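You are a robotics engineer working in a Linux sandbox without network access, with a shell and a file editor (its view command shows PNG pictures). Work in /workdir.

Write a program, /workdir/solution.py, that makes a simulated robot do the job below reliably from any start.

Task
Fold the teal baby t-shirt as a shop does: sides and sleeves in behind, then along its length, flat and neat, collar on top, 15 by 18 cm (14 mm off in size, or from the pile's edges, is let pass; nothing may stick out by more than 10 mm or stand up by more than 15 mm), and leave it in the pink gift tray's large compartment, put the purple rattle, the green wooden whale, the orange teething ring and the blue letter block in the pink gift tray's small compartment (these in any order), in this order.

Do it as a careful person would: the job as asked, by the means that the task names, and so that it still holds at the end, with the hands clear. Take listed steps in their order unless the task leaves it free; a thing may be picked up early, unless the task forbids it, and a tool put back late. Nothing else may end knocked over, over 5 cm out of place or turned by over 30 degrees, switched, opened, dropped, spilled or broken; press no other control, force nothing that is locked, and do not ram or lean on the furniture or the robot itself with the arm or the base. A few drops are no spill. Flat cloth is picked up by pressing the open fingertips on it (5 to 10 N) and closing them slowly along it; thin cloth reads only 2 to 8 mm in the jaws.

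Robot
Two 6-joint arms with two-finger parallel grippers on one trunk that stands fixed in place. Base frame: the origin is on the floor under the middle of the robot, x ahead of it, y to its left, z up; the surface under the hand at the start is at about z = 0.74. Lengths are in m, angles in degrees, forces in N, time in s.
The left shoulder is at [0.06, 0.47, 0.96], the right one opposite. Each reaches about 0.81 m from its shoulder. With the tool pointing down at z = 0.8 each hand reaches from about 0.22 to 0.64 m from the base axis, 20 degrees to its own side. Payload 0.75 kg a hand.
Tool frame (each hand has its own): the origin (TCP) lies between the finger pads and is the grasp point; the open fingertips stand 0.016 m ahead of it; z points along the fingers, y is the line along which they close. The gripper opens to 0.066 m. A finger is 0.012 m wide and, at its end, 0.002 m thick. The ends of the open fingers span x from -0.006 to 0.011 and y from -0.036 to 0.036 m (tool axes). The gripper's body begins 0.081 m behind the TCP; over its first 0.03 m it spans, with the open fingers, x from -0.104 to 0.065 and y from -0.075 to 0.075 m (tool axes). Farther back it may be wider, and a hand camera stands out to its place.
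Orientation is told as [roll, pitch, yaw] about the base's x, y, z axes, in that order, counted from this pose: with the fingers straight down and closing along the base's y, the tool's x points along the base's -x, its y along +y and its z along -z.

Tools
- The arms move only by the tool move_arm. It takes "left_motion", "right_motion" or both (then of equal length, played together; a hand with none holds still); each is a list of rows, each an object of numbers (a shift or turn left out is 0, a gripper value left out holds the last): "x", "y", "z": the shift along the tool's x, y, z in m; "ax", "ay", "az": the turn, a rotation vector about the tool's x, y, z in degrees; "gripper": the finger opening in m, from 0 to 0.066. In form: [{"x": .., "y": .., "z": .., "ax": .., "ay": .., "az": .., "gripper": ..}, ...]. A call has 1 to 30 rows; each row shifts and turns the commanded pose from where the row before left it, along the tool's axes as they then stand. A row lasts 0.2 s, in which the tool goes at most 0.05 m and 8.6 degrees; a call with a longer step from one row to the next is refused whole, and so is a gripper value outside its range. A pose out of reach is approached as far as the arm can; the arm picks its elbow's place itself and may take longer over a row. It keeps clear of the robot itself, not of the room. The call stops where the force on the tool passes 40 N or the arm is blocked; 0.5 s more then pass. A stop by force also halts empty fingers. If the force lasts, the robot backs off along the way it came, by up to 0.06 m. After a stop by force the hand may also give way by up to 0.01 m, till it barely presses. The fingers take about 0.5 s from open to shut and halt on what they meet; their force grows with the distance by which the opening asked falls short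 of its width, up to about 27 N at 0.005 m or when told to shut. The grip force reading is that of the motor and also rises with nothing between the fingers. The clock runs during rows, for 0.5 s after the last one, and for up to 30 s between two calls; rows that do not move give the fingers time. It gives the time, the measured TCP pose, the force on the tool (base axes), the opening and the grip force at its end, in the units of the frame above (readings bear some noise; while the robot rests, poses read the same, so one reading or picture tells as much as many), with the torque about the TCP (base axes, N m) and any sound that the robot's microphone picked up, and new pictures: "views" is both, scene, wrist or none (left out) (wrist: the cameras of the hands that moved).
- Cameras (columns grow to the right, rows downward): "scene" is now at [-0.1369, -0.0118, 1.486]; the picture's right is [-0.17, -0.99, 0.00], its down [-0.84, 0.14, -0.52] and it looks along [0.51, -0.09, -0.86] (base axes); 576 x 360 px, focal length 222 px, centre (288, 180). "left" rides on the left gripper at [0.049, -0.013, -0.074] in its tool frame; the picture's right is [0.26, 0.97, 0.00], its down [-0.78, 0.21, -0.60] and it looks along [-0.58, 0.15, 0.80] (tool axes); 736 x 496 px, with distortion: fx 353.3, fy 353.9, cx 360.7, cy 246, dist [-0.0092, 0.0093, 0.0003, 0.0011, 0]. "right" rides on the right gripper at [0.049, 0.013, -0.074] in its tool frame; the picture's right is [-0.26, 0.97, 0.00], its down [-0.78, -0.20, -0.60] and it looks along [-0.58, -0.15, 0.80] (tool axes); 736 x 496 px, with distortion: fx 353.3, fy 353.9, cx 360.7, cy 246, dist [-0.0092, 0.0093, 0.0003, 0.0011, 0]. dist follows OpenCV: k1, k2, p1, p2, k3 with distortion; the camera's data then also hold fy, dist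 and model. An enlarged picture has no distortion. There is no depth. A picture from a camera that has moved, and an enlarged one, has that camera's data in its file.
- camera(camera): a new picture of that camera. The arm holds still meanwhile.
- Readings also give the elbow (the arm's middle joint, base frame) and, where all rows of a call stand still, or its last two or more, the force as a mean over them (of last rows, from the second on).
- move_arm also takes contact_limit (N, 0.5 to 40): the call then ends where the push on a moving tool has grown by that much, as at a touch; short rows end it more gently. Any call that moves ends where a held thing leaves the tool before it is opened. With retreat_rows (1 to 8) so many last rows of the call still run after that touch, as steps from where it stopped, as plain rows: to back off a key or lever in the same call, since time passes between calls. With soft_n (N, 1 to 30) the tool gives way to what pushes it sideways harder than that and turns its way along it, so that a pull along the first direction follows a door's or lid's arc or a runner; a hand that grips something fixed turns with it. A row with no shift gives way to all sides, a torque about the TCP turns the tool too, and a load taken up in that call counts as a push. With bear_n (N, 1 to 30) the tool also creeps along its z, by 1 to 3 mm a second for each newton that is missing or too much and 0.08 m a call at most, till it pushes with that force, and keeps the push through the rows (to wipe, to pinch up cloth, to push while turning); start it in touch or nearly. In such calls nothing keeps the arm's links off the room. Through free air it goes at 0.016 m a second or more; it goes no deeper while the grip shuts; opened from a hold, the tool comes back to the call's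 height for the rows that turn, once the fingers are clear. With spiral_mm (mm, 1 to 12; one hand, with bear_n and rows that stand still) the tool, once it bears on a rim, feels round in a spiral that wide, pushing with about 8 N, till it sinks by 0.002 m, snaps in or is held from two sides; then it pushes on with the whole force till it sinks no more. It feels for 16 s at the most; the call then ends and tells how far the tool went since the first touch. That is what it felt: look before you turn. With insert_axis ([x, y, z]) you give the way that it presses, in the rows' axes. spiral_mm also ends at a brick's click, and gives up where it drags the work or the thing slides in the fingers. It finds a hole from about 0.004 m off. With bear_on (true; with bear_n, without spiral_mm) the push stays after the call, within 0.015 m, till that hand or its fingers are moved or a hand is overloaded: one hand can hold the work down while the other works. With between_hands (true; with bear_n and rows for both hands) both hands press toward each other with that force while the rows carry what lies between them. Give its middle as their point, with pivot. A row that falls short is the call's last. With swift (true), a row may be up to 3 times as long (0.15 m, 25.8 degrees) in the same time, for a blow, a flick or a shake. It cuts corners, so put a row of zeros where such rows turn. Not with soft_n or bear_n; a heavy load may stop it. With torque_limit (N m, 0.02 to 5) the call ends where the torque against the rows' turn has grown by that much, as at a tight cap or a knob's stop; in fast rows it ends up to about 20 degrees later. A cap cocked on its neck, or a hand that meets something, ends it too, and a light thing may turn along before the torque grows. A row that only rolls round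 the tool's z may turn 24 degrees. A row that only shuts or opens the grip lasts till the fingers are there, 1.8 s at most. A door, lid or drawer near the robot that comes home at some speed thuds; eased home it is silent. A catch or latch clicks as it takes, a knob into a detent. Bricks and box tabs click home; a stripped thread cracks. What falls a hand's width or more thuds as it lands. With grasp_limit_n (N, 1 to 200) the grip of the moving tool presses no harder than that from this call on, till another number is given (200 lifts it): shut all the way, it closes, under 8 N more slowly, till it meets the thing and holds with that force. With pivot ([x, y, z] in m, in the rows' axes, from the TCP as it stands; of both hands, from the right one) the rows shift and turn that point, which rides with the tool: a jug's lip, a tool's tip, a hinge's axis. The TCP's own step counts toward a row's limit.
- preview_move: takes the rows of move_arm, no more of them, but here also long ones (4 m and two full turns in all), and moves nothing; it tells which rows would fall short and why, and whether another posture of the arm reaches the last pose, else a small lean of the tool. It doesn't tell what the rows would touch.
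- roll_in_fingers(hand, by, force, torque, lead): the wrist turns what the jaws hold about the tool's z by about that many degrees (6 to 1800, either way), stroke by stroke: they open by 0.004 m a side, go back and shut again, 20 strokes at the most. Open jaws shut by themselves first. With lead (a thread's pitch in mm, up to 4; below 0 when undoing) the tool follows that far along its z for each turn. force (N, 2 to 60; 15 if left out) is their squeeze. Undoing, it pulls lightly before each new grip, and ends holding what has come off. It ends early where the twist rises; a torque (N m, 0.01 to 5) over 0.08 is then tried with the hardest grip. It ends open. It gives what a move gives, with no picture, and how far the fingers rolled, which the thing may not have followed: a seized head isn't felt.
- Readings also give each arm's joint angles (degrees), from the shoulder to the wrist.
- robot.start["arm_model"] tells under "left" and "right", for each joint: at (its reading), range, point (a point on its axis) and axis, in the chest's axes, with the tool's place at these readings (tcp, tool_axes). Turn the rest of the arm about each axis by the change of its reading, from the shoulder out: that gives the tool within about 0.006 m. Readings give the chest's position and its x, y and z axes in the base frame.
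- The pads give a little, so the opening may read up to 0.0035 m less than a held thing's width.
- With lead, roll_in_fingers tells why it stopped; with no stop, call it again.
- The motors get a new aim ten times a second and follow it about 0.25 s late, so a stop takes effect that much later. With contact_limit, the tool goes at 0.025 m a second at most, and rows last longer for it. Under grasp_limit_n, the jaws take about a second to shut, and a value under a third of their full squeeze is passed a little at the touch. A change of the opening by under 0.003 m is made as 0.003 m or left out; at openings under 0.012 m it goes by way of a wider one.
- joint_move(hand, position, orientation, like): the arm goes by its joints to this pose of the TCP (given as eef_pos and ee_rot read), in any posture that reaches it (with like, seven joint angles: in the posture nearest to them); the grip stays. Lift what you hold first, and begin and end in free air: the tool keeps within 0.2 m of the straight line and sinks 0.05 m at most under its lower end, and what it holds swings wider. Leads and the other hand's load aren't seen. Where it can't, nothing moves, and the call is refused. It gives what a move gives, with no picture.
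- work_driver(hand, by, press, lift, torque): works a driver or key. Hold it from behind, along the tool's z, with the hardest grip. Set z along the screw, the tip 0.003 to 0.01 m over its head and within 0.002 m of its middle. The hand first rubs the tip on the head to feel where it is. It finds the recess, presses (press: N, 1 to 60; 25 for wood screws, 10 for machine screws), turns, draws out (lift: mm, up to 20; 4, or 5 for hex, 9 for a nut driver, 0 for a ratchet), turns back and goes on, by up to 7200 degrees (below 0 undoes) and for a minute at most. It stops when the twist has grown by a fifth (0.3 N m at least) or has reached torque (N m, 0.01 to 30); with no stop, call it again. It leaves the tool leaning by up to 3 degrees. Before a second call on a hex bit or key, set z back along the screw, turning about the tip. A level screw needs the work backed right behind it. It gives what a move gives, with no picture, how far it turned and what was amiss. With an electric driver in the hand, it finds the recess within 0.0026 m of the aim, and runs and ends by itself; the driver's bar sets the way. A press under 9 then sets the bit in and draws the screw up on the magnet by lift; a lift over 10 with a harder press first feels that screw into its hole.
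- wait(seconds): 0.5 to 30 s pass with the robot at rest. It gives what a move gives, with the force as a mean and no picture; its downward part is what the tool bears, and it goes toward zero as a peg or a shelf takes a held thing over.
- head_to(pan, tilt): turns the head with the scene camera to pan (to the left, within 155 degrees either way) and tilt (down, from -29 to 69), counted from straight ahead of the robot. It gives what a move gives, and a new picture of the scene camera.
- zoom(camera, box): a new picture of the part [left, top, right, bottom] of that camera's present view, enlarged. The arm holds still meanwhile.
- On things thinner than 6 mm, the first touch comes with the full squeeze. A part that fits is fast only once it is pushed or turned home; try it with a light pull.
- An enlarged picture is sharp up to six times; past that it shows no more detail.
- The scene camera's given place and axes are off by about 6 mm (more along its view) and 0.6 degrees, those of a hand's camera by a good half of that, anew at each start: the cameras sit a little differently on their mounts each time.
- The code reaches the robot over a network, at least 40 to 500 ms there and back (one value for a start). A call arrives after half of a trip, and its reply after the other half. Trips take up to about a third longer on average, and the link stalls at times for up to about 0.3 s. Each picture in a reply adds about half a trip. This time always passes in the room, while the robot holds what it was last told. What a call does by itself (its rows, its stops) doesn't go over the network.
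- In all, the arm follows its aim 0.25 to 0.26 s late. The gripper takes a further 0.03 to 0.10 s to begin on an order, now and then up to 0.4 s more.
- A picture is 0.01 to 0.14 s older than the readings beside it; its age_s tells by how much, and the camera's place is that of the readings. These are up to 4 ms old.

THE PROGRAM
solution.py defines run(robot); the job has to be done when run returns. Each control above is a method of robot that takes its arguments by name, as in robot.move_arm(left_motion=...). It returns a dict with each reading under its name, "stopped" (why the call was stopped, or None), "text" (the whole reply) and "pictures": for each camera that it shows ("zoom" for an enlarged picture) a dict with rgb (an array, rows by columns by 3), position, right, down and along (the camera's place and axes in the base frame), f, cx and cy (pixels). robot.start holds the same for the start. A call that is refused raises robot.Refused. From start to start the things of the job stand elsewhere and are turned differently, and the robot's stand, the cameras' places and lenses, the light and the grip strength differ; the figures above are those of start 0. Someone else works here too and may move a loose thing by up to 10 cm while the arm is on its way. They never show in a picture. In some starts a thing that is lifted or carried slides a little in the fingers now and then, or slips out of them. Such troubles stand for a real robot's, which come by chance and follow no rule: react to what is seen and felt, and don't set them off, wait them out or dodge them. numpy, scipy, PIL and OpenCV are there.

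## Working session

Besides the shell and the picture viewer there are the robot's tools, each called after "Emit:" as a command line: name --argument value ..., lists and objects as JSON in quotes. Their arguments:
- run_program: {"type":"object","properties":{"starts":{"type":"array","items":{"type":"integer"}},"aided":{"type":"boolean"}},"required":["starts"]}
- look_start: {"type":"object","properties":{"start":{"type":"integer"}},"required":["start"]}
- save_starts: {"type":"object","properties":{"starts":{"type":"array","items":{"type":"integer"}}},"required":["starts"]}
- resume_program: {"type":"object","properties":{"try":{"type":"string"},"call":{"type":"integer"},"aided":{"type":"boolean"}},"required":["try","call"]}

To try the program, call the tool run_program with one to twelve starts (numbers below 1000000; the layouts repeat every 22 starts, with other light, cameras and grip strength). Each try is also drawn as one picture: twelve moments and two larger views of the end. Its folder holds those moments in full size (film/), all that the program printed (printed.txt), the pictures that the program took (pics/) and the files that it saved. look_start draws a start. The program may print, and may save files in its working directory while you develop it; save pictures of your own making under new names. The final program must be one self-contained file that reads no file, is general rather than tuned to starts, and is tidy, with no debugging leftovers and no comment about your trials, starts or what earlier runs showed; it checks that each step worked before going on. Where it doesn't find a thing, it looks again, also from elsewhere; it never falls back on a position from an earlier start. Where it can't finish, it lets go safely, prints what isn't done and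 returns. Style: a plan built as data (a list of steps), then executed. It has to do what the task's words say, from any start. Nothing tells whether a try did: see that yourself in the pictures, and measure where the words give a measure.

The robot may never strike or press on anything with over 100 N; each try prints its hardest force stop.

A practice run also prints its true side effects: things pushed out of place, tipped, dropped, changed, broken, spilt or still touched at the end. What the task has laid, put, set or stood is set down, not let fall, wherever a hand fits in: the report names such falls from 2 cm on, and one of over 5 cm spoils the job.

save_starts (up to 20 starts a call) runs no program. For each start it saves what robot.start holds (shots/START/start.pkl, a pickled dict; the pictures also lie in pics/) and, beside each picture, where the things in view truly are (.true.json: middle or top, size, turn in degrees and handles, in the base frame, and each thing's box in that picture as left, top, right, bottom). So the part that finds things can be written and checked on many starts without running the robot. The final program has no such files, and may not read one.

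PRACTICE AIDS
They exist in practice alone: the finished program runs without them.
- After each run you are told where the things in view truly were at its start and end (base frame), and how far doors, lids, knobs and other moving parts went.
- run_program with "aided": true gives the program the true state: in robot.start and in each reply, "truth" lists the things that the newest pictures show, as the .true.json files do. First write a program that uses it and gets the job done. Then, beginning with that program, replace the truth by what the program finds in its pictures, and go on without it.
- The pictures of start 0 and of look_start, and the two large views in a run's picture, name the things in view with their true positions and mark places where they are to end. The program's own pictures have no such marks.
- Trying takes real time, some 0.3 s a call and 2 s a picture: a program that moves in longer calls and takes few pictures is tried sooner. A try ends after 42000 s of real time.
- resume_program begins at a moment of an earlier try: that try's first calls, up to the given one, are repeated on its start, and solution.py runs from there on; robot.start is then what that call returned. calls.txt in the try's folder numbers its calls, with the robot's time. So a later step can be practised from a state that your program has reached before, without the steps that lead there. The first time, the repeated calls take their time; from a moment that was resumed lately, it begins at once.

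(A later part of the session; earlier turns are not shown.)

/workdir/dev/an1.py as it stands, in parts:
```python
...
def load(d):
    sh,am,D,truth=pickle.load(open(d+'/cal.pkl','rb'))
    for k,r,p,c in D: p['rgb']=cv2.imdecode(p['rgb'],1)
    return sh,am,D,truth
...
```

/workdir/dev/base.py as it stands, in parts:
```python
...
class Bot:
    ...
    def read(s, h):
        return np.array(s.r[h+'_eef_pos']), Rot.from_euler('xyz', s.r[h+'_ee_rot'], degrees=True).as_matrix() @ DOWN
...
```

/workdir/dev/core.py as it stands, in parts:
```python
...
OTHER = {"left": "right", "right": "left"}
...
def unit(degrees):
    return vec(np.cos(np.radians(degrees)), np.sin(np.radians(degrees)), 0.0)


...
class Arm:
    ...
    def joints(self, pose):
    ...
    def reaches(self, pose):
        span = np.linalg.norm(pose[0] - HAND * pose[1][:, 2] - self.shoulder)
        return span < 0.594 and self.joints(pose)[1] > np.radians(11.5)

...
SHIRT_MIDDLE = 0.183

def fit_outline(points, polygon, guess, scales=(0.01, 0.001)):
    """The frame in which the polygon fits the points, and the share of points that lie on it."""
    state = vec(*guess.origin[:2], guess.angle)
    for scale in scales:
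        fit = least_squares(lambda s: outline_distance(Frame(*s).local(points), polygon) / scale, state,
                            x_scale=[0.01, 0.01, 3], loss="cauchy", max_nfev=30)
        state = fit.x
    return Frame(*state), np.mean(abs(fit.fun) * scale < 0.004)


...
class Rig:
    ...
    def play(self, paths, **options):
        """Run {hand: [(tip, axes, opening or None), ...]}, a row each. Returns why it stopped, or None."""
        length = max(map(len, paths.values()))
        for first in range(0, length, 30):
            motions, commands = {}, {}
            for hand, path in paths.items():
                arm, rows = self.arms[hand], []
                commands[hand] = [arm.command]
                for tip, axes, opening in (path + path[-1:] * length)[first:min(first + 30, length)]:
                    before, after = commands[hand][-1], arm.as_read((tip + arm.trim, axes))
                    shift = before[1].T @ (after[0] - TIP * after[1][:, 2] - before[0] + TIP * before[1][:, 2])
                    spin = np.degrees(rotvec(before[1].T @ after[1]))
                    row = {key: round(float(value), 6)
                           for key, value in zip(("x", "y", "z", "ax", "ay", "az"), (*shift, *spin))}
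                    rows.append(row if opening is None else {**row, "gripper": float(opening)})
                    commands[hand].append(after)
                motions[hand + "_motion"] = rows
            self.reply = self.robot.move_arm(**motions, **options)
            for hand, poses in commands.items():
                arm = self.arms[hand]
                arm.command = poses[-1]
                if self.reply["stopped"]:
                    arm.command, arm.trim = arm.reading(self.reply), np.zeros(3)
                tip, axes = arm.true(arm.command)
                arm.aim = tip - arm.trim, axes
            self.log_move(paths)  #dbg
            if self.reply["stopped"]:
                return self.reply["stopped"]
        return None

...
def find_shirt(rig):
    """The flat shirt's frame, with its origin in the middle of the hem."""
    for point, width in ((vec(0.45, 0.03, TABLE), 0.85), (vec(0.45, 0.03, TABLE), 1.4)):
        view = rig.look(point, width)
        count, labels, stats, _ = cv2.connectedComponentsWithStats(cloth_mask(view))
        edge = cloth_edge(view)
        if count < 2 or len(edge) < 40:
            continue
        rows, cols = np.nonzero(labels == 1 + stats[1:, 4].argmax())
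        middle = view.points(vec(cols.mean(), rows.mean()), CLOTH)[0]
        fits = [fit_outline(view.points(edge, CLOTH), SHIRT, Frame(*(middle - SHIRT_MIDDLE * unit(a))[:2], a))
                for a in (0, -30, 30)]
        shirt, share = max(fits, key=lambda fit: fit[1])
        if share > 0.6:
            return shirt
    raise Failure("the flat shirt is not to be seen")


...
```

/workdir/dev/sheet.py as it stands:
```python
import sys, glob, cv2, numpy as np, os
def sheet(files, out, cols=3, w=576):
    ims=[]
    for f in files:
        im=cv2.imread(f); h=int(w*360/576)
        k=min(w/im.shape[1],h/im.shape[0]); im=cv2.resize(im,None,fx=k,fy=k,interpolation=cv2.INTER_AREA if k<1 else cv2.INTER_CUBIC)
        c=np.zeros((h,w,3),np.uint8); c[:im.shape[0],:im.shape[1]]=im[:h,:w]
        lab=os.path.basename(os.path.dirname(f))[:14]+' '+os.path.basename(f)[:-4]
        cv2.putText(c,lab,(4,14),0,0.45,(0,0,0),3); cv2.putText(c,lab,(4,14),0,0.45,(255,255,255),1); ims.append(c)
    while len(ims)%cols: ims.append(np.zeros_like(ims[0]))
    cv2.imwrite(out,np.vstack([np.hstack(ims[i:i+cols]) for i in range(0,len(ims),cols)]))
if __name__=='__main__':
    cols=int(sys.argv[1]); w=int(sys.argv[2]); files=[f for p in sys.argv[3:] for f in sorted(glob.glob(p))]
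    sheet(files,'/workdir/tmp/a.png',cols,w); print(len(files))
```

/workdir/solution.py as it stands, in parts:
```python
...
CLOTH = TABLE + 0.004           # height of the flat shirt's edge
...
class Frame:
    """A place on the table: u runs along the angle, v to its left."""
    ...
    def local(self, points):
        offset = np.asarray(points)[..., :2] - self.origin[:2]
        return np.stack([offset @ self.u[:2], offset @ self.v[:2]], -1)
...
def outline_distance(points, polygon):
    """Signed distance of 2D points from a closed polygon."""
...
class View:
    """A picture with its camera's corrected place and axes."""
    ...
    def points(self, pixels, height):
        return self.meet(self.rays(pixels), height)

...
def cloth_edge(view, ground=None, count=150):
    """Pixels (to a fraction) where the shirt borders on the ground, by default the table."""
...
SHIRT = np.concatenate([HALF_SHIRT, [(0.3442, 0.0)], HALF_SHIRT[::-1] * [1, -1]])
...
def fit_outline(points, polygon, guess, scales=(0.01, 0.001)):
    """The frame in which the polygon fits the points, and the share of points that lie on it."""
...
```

View /workdir/tmp/a.png

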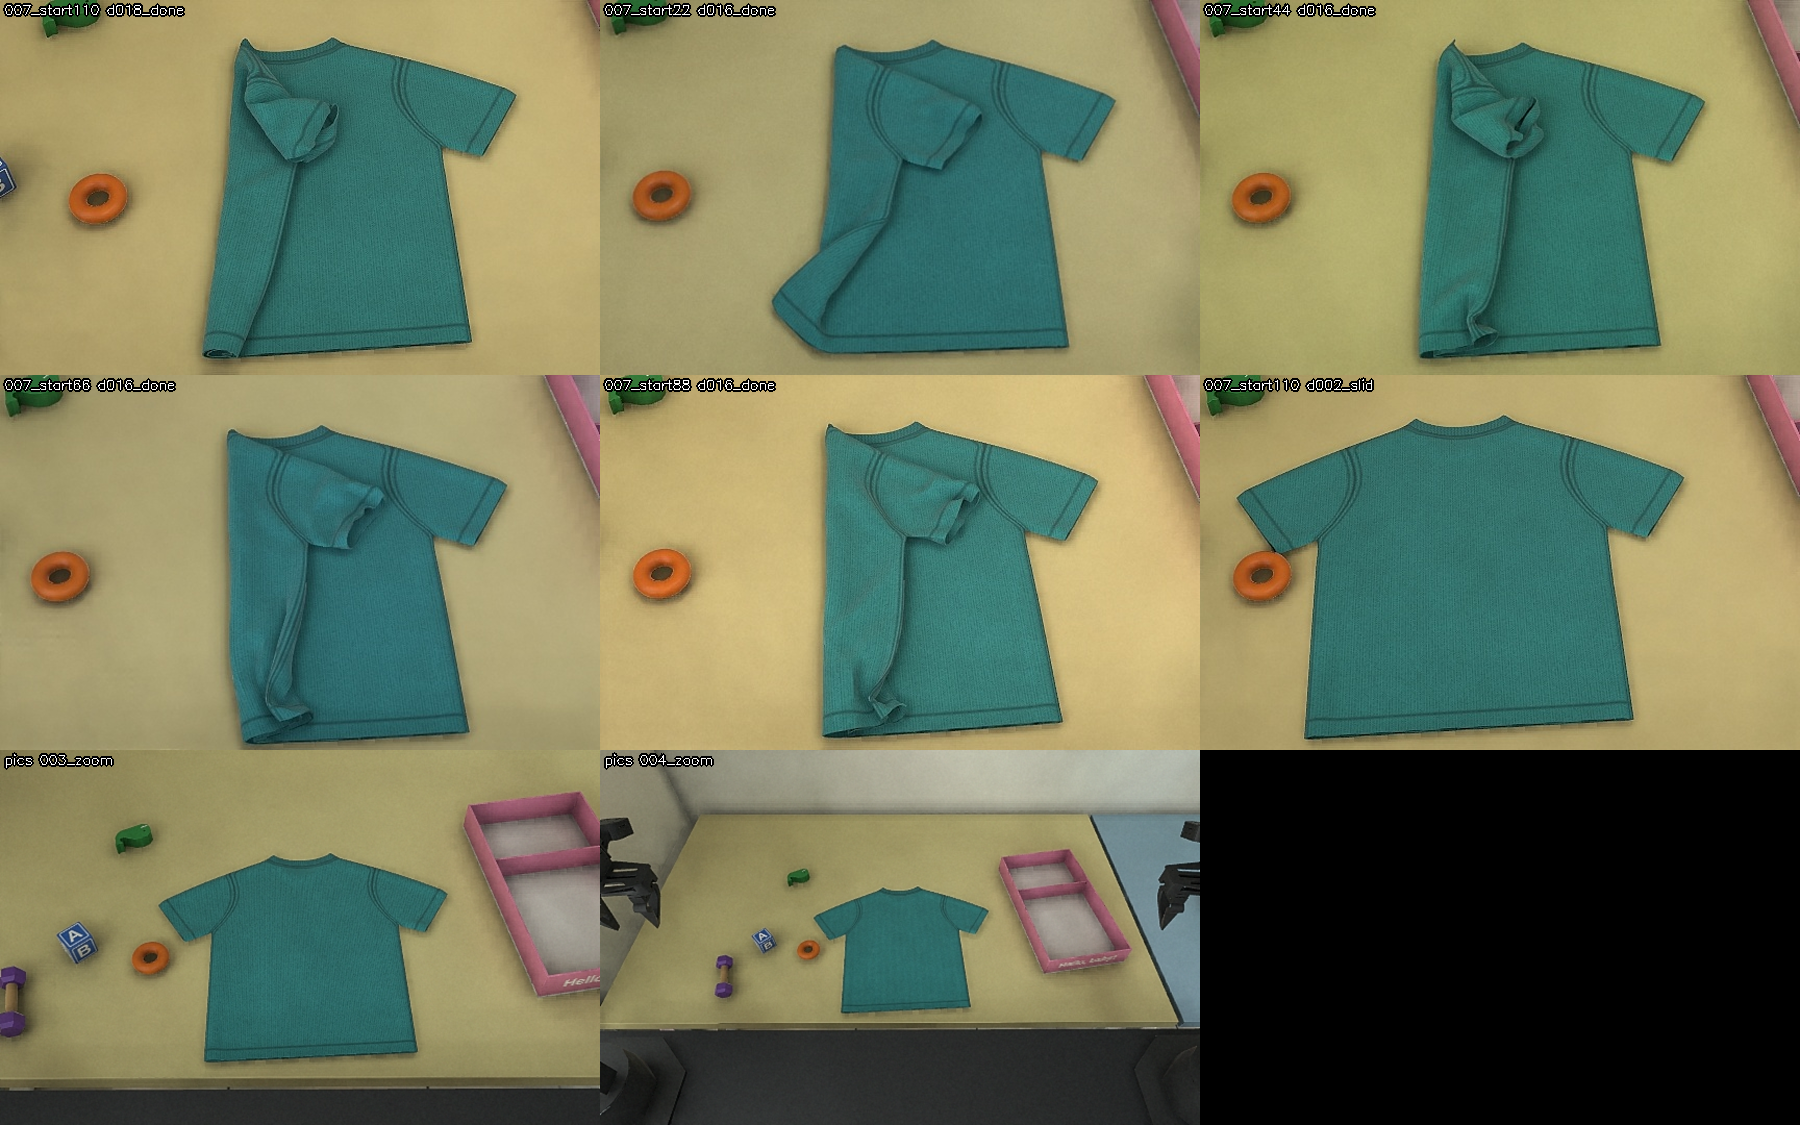

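```bash
cd /workdir; python3 dev/sheet.py 4 450 'runs/007_start88/d00[3-7]*' 'runs/007_start88/d00[89]*' 'runs/007_start88/d01[0-5]*' 'runs/007_start22/d00[3-6]*' 'runs/007_start22/d009*' 'runs/007_start22/d01[023]*'; python3 - <<'E'
import sys,json; sys.path.insert(0,'/workdir')
from solution import *
p=json.load(open('runs/007_start132/pics/003_zoom.json')); p['rgb']=cv2.imread('runs/007_start132/pics/003_zoom.png')[...,::-1].copy()
v=View(p); e=cloth_edge(v); P=v.points(e,CLOTH); f,s=fit_outline(P,SHIRT,Frame(0.26,0,0)); d=outline_distance(f.local(P),SHIRT); print(len(e),f,s,np.percentile(d,[5,25,50,75,95]))
E
```

```text
21
168 Frame(0.2549, 0.0171, 2.9) 0.5714285714285714 [-5.66160699e-03 -5.34841060e-03 -2.32001637e-03 -3.85018013e-04
 -4.48369210e-05]
```

View /workdir/tmp/a.png

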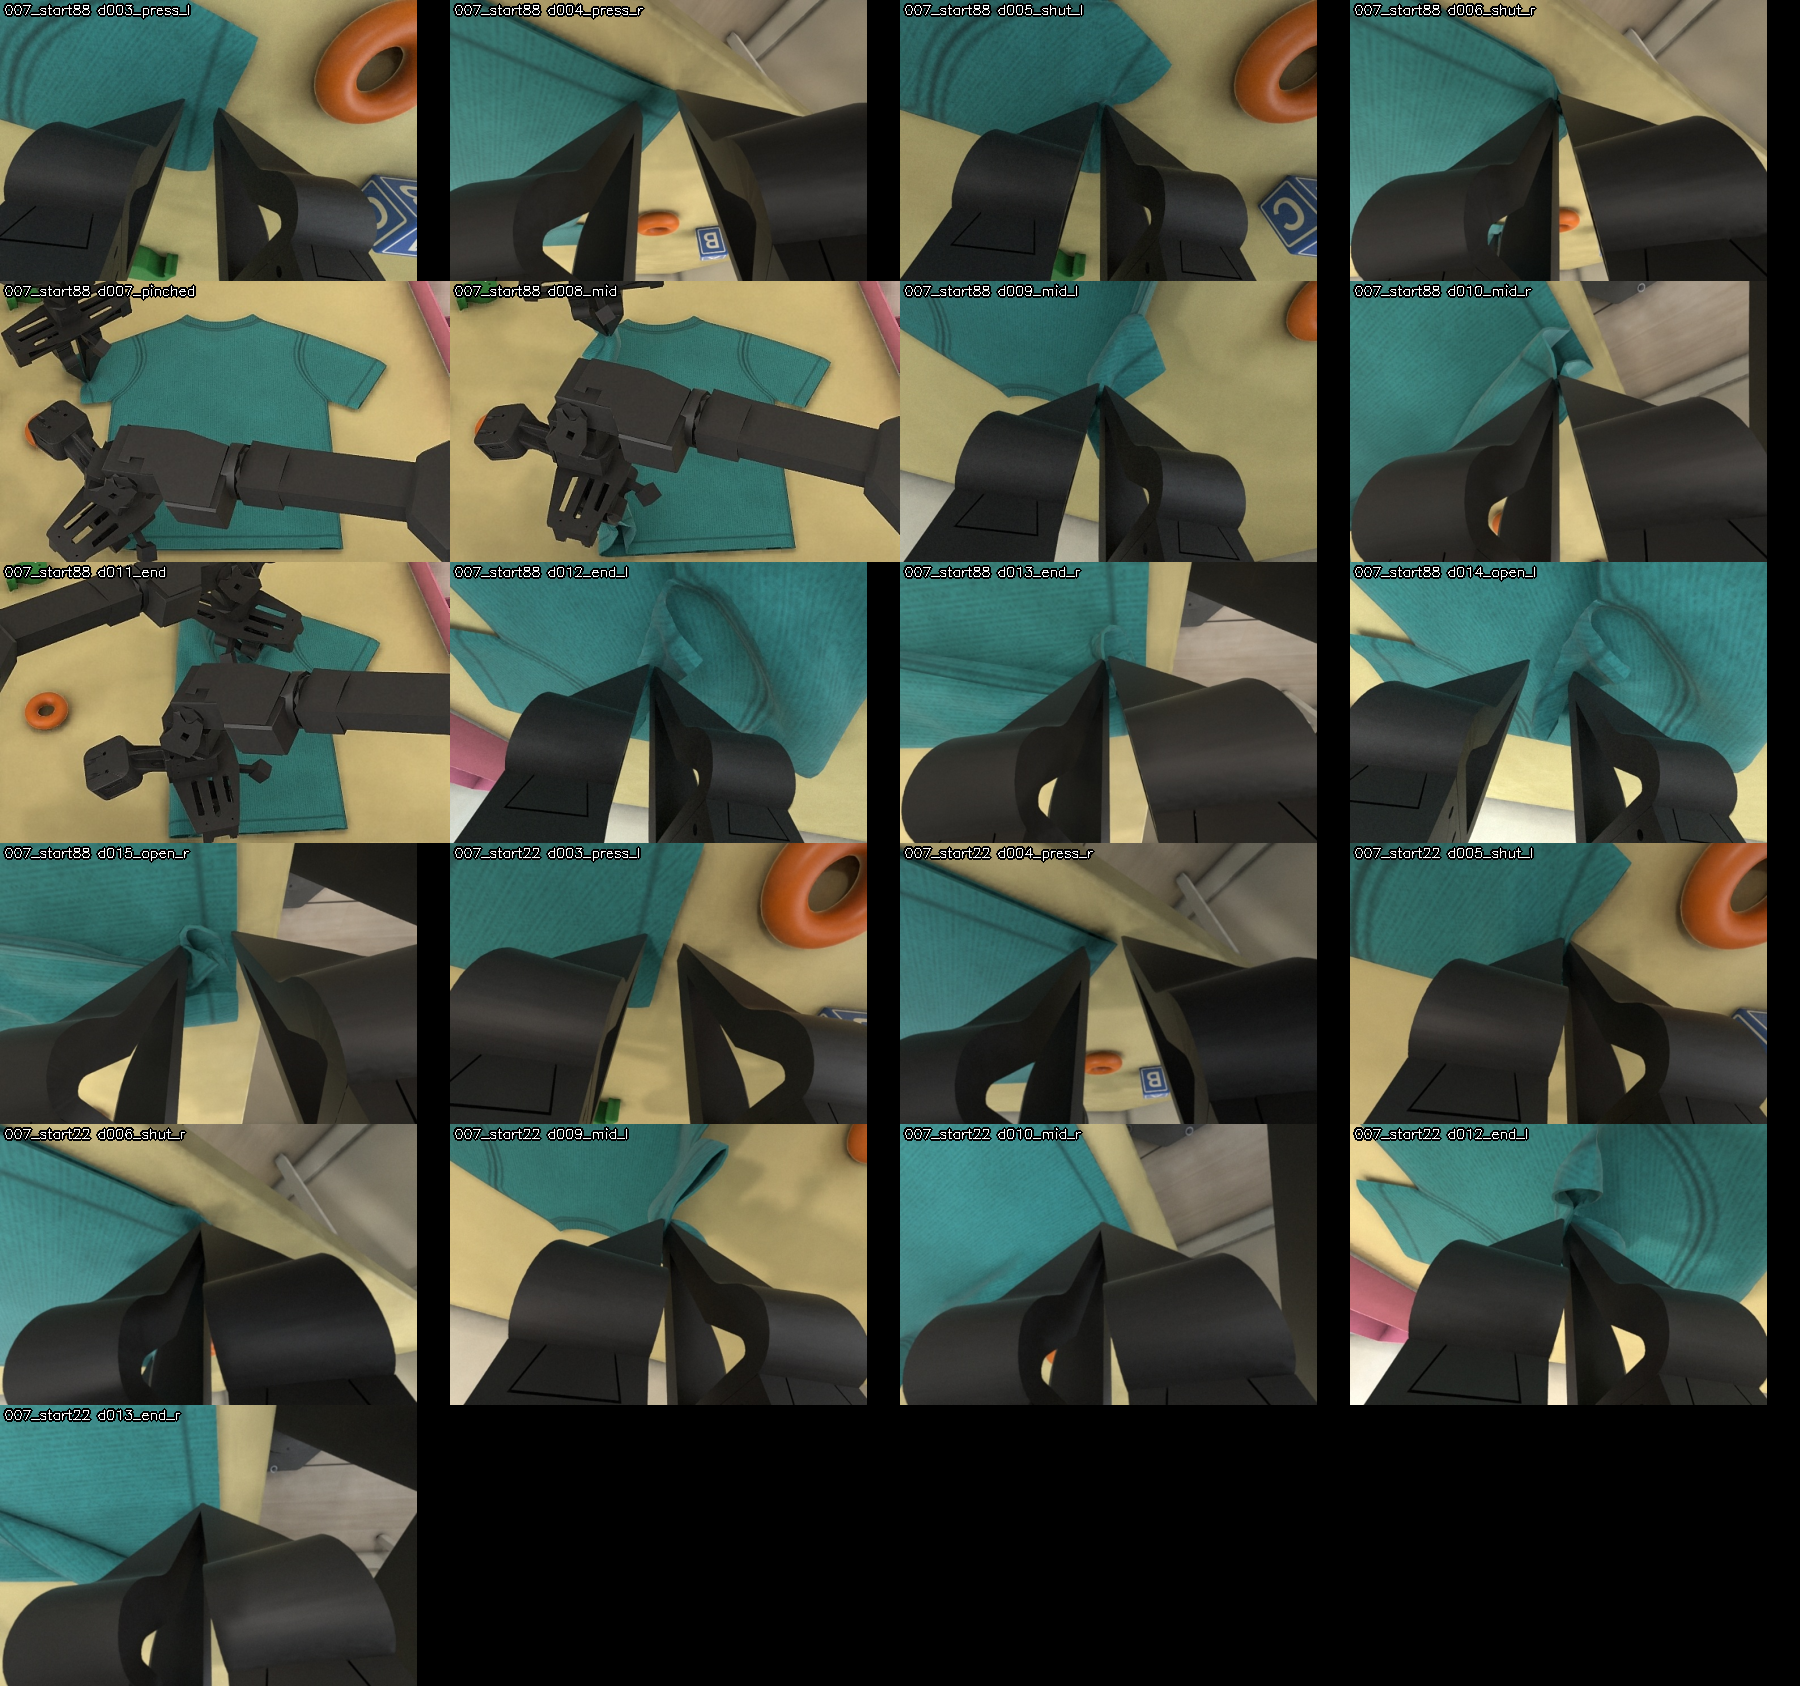

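```bash
cd /workdir; python3 dev/sheet.py 5 380 'runs/007_start44/d*press_l*' 'runs/007_start44/d*shut_l*' 'runs/007_start44/d*mid_l*' 'runs/007_start44/d*end_l*' 'runs/007_start44/d*open_l*' 'runs/007_start110/d*press_l*' 'runs/007_start110/d*shut_l*' 'runs/007_start110/d*mid_l*' 'runs/007_start110/d*end_l*' 'runs/007_start110/d*open_l*' 'runs/007_start66/d*press_l*' 'runs/007_start66/d*shut_l*' 'runs/007_start66/d*mid_l*' 'runs/007_start66/d*end_l*' 'runs/007_start66/d*open_l*'; for s in 22 44 110; do grep -E '^(pinch|fold_side|run)' runs/007_start$s/log.txt | cut -c1-190 | grep -v 'o30\|o24\|o65' | tail -n +3; echo; done; grep -E '^run|^# Fr' runs/007_start110/log.txt | cut -c1-250
```

```text
15
pinch     w52 t48.7 | l [488 211 744] e[ 1  0 16] r[0 0 0] F[-8  4  8] o17.9 g0 | r [264 138 748] e[ 0  0 20] r[-1  0  0] F[ -4 -13   3] o17.8 g0  right hand out of reach, approached as far 
pinch     w79 t51.1 | l [494 205 745] e[ 3  2 17] r[0 0 0] F[-10   6   7] o1.9 g33 | r [265 137 744] e[-5  4 16] r[ 0 -1  1] F[ 3 16  2] o0.0 g8 
fold_side w100 t53.2 | l [489 208 768] e[1 2 1] r[0 0 0] F[10 -6 -5] o1.9 g33 | r [269 133 770] e[ 2 -2 11] r[-1  0  0] F[-2 -9 -1] o0.0 g8 
fold_side w126 t55.9 | l [494  94 858] e[ 2  2 12] r[0 0 1] F[-10   9  -1] o1.9 g33 | r [269  81 800] e[ 0 -2  6] r[-1  0  0] F[ 0 -2 -2] o0.0 g8 
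fold_side w160 t59.4 | l [500 -25 769] e[ 4  1 17] r[0 0 1] F[ 2 -3  4] o1.9 g32 | r [270  30 763] e[ 0 -1 11] r[-1  0  0] F[ 4 11 -2] o0.0 g9 

fold_side w141 t53.9 | l [491  93 856] e[-2  2 11] r[0 0 0] F[-10   9   0] o2.0 g12 | r [270  82 797] e[ 1 -2  3] r[-1  0  0] F[ 4 12 -3] o1.7 g33 
fold_side w177 t57.2 | l [501 -25 769] e[ 4  0 17] r[ 0 -1  0] F[ 2 -3  2] o2.0 g12 | r [272  30 766] e[ 1  0 14] r[-1  0  0] F[ 3  9 -2] o1.7 g33 
fold_side w195 t59.3 | l [499 -24 763] e[ 2  1 11] r[0 0 0] F[ 2 -3  2] o23.8 g0 | r [272  30 765] e[ 1 -1 13] r[-1  0  0] F[ 2  6 -2] o23.5 g0 
fold_side w207 t61.3 | l [496 -21 801] e[ -1   4 -11] r[2 1 0] F[ 0 -1 -5] o23.8 g0 | r [270  27 814] e[-1 -4  2] r[-2  0  0] F[ 0  2 -5] o23.5 g0 
fold_side w210 t64.9 | l [300 458 980] e[ 0 -2 10] r[ 0 -1  0] F[7 0 1] o23.8 g0 | r [ 298 -457  979] e[-2  3  9] r[1 1 0] F[ 0  0 -4] o23.5 g0 

run       w81 t52.1 | l [433 130 745] e[  3 -14  12] r[-2 -2  0] F[ 6 -8 11] o66.0 g0 | r [446 -39 742] e[10 -3  9] r[ 1 -1 -1] F[ -8 -11   7] o66.0 g0 
run       w98 t56.6 | l [303 458 968] e[ 3 -2 -2] r[-1  0  0] F[ 6 -1  0] o66.0 g0 | r [ 302 -457  965] e[ 2  3 -5] r[1 0 0] F[6 0 1] o66.0 g0 
pinch     w142 t72.1 | l [492 238 748] e[ 2  4 14] r[0 0 0] F[-9  5  3] o2.0 g11 | r [264 166 758] e[-6  3 24] r[0 0 0] F[ 4 19 -1] o0.0 g17 
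fold_side w170 t75.0 | l [485 241 770] e[1 0 4] r[0 0 0] F[10 -5 -5] o2.0 g10 | r [277 168 792] e[14 -1 33] r[ 0 -1  0] F[ -4 -16   1] o0.0 g17 
fold_side w190 t77.7 | l [488 128 859] e[-1  2 13] r[0 0 1] F[-10   8  -1] o2.0 g10 | r [276 114 813] e[10 -3 19] r[-1  0  0] F[ 1  2 -3] o0.0 g17 
fold_side w216 t82.2 | l [496  11 765] e[ 2  2 13] r[1 0 1] F[-8  9  1] o1.7 g11 | r [277  60 771] e[ 9 -4 19] r[-1  0  0] F[ 7 18 -3] o0.0 g17 

run       w37 t47.6 | l [431 105 770] e[2 1 0] r[0 0 0] F[-8  8  0] o66.0 g0 | r [438 -76 773] e[2 0 3] r[0 0 0] F[-8 -8  2] o66.0 g0 
run       w53 t49.8 | l [435 102 745] e[ 5 -1 12] r[-1 -1  1] F[-7  7 15] o66.0 g0 | r [442 -75 742] e[6 1 9] r[ 1  0 -1] F[-6 -8  9] o66.0 g0 
run       w81 t52.1 | l [433 130 745] e[  3 -14  12] r[-2 -2  0] F[ 6 -8 11] o66.0 g0 | r [446 -39 742] e[10 -3  9] r[ 1 -1 -1] F[ -8 -11   7] o66.0 g0 
run       w98 t56.6 | l [303 458 968] e[ 3 -2 -2] r[-1  0  0] F[ 6 -1  0] o66.0 g0 | r [ 302 -457  965] e[ 2  3 -5] r[1 0 0] F[6 0 1] o66.0 g0 
# Frame(0.2608, 0.0412, 2.5) {'name': 'teal baby t-shirt', 'centre': [0.442, 0.053, 0.742], 'corners': [[0.27, -0.091, 0.742], [0.54, -0.151, 0.743], [0.519, 0.266, 0.742], [0.254, 0.177, 0.743]], 'top_z': 0.748, 'own_corners': [[0.27, -0.091, 0.742]
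```

View /workdir/tmp/a.png

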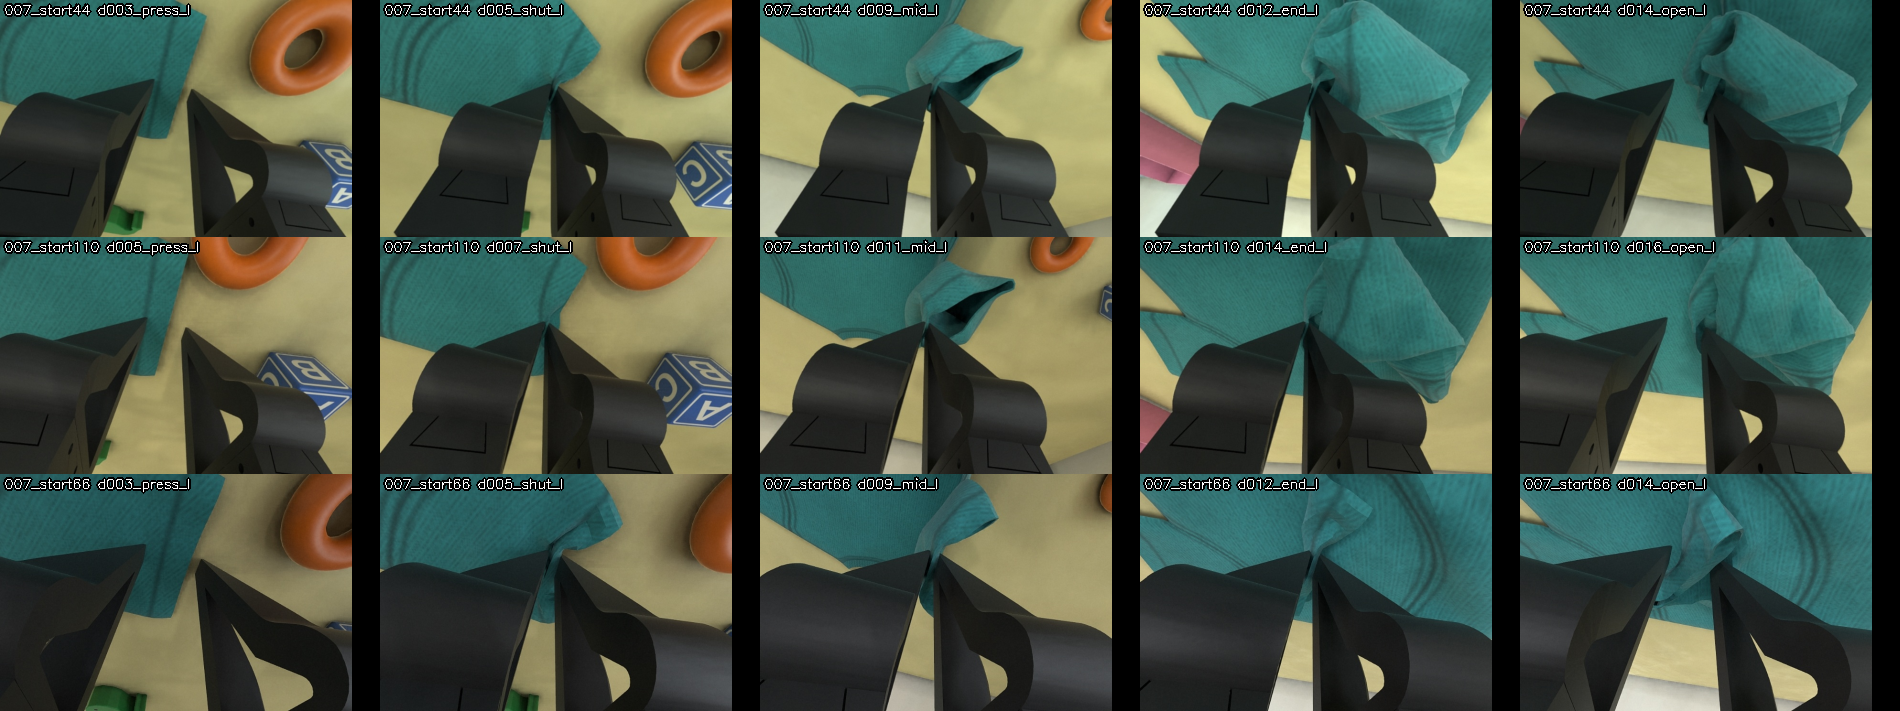

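```bash
cd /workdir; python3 - <<'E'
s=open('dev/core.py').read()
s=s.replace("return span < 0.594 and self.joints(pose)[1] > np.radians(11.5)","return span < 0.583 and self.joints(pose)[1] > np.radians(13.5)")
s=s.replace("def fit_outline(points, polygon, guess, scales=(0.01, 0.001)):","def fit_outline(points, polygon, guess, within=0.004):")
s=s.replace("for scale in scales:\n        fit","for scale in (0.01, within / 4):\n        fit").replace("np.mean(abs(fit.fun) * scale < 0.004)","np.mean(abs(fit.fun) < 4)")
s=s.replace("Frame(*(middle - SHIRT_MIDDLE * unit(a))[:2], a))\n","Frame(*(middle - SHIRT_MIDDLE * unit(a))[:2], a), 0.01)\n")
s=s.replace("""                if self.reply["stopped"]:
                    arm.command""","""                if self.reply["stopped"] and OTHER[hand] + " hand out of reach" not in self.reply["stopped"]:
                    arm.command""")
open('dev/core.py','w').write(s)
E
grep -h "out of reach" runs/007_start*/log.txt | sed 's/.*g[0-9]*  *\(right\|left\)/\1/' | sort | uniq -c; python3 - <<'E'
import pickle
f=open('/workdir/runs/007_start22/trace.pkl','rb')
while True:
    try: n,r,a,e=pickle.load(f)
    except EOFError: break
    if 'out of reach' in r['text']: print(r['stopped'],'|',list(r.keys())[-4:], r['text'][-330:]); break
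E
```

```text
      1 right hand out of reach, approached as far as the arm can: row 1 (row 1: the arm would meet the robot's body; short by 0.003 m and 0.0 degrees)
      2 right hand out of reach, approached as far as the arm can: row 1 (row 1: the arm would meet the robot's body; short by 0.004 m and 0.0 degrees)
      1 right hand out of reach, approached as far as the arm can: row 1 (row 1: the arm would meet the robot's body; short by 0.006 m and 0.0 degrees)
      2 right hand out of reach, approached as far as the arm can: row 2 (row 2: the arm would meet the robot's body; short by 0.005 m and 0.0 degrees)
      1 right hand out of reach, approached as far as the arm can: row 21 (row 21: the arm would meet the robot's body; short by 0.011 m and 0.0 degrees)
None | ["right joints allow a turn about the tool's z of", 'chest position', 'chest axes', 'head pan, tilt'] arm would meet the robot's body; short by 0.005 m and 0.0 degrees)
left joints allow a turn about the tool's z of: [240.0, -110.0]
right joints allow a turn about the tool's z of: [20.0, 0.0]
chest position: [-0.0002, 0.0001, 0.96]
chest axes: [[1.0, 0.0, 0.0001], [0.0, 1.0, 0.0], [-0.0001, 0.0, 1.0]]
head pan, tilt: [0.1, 51.9]
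```

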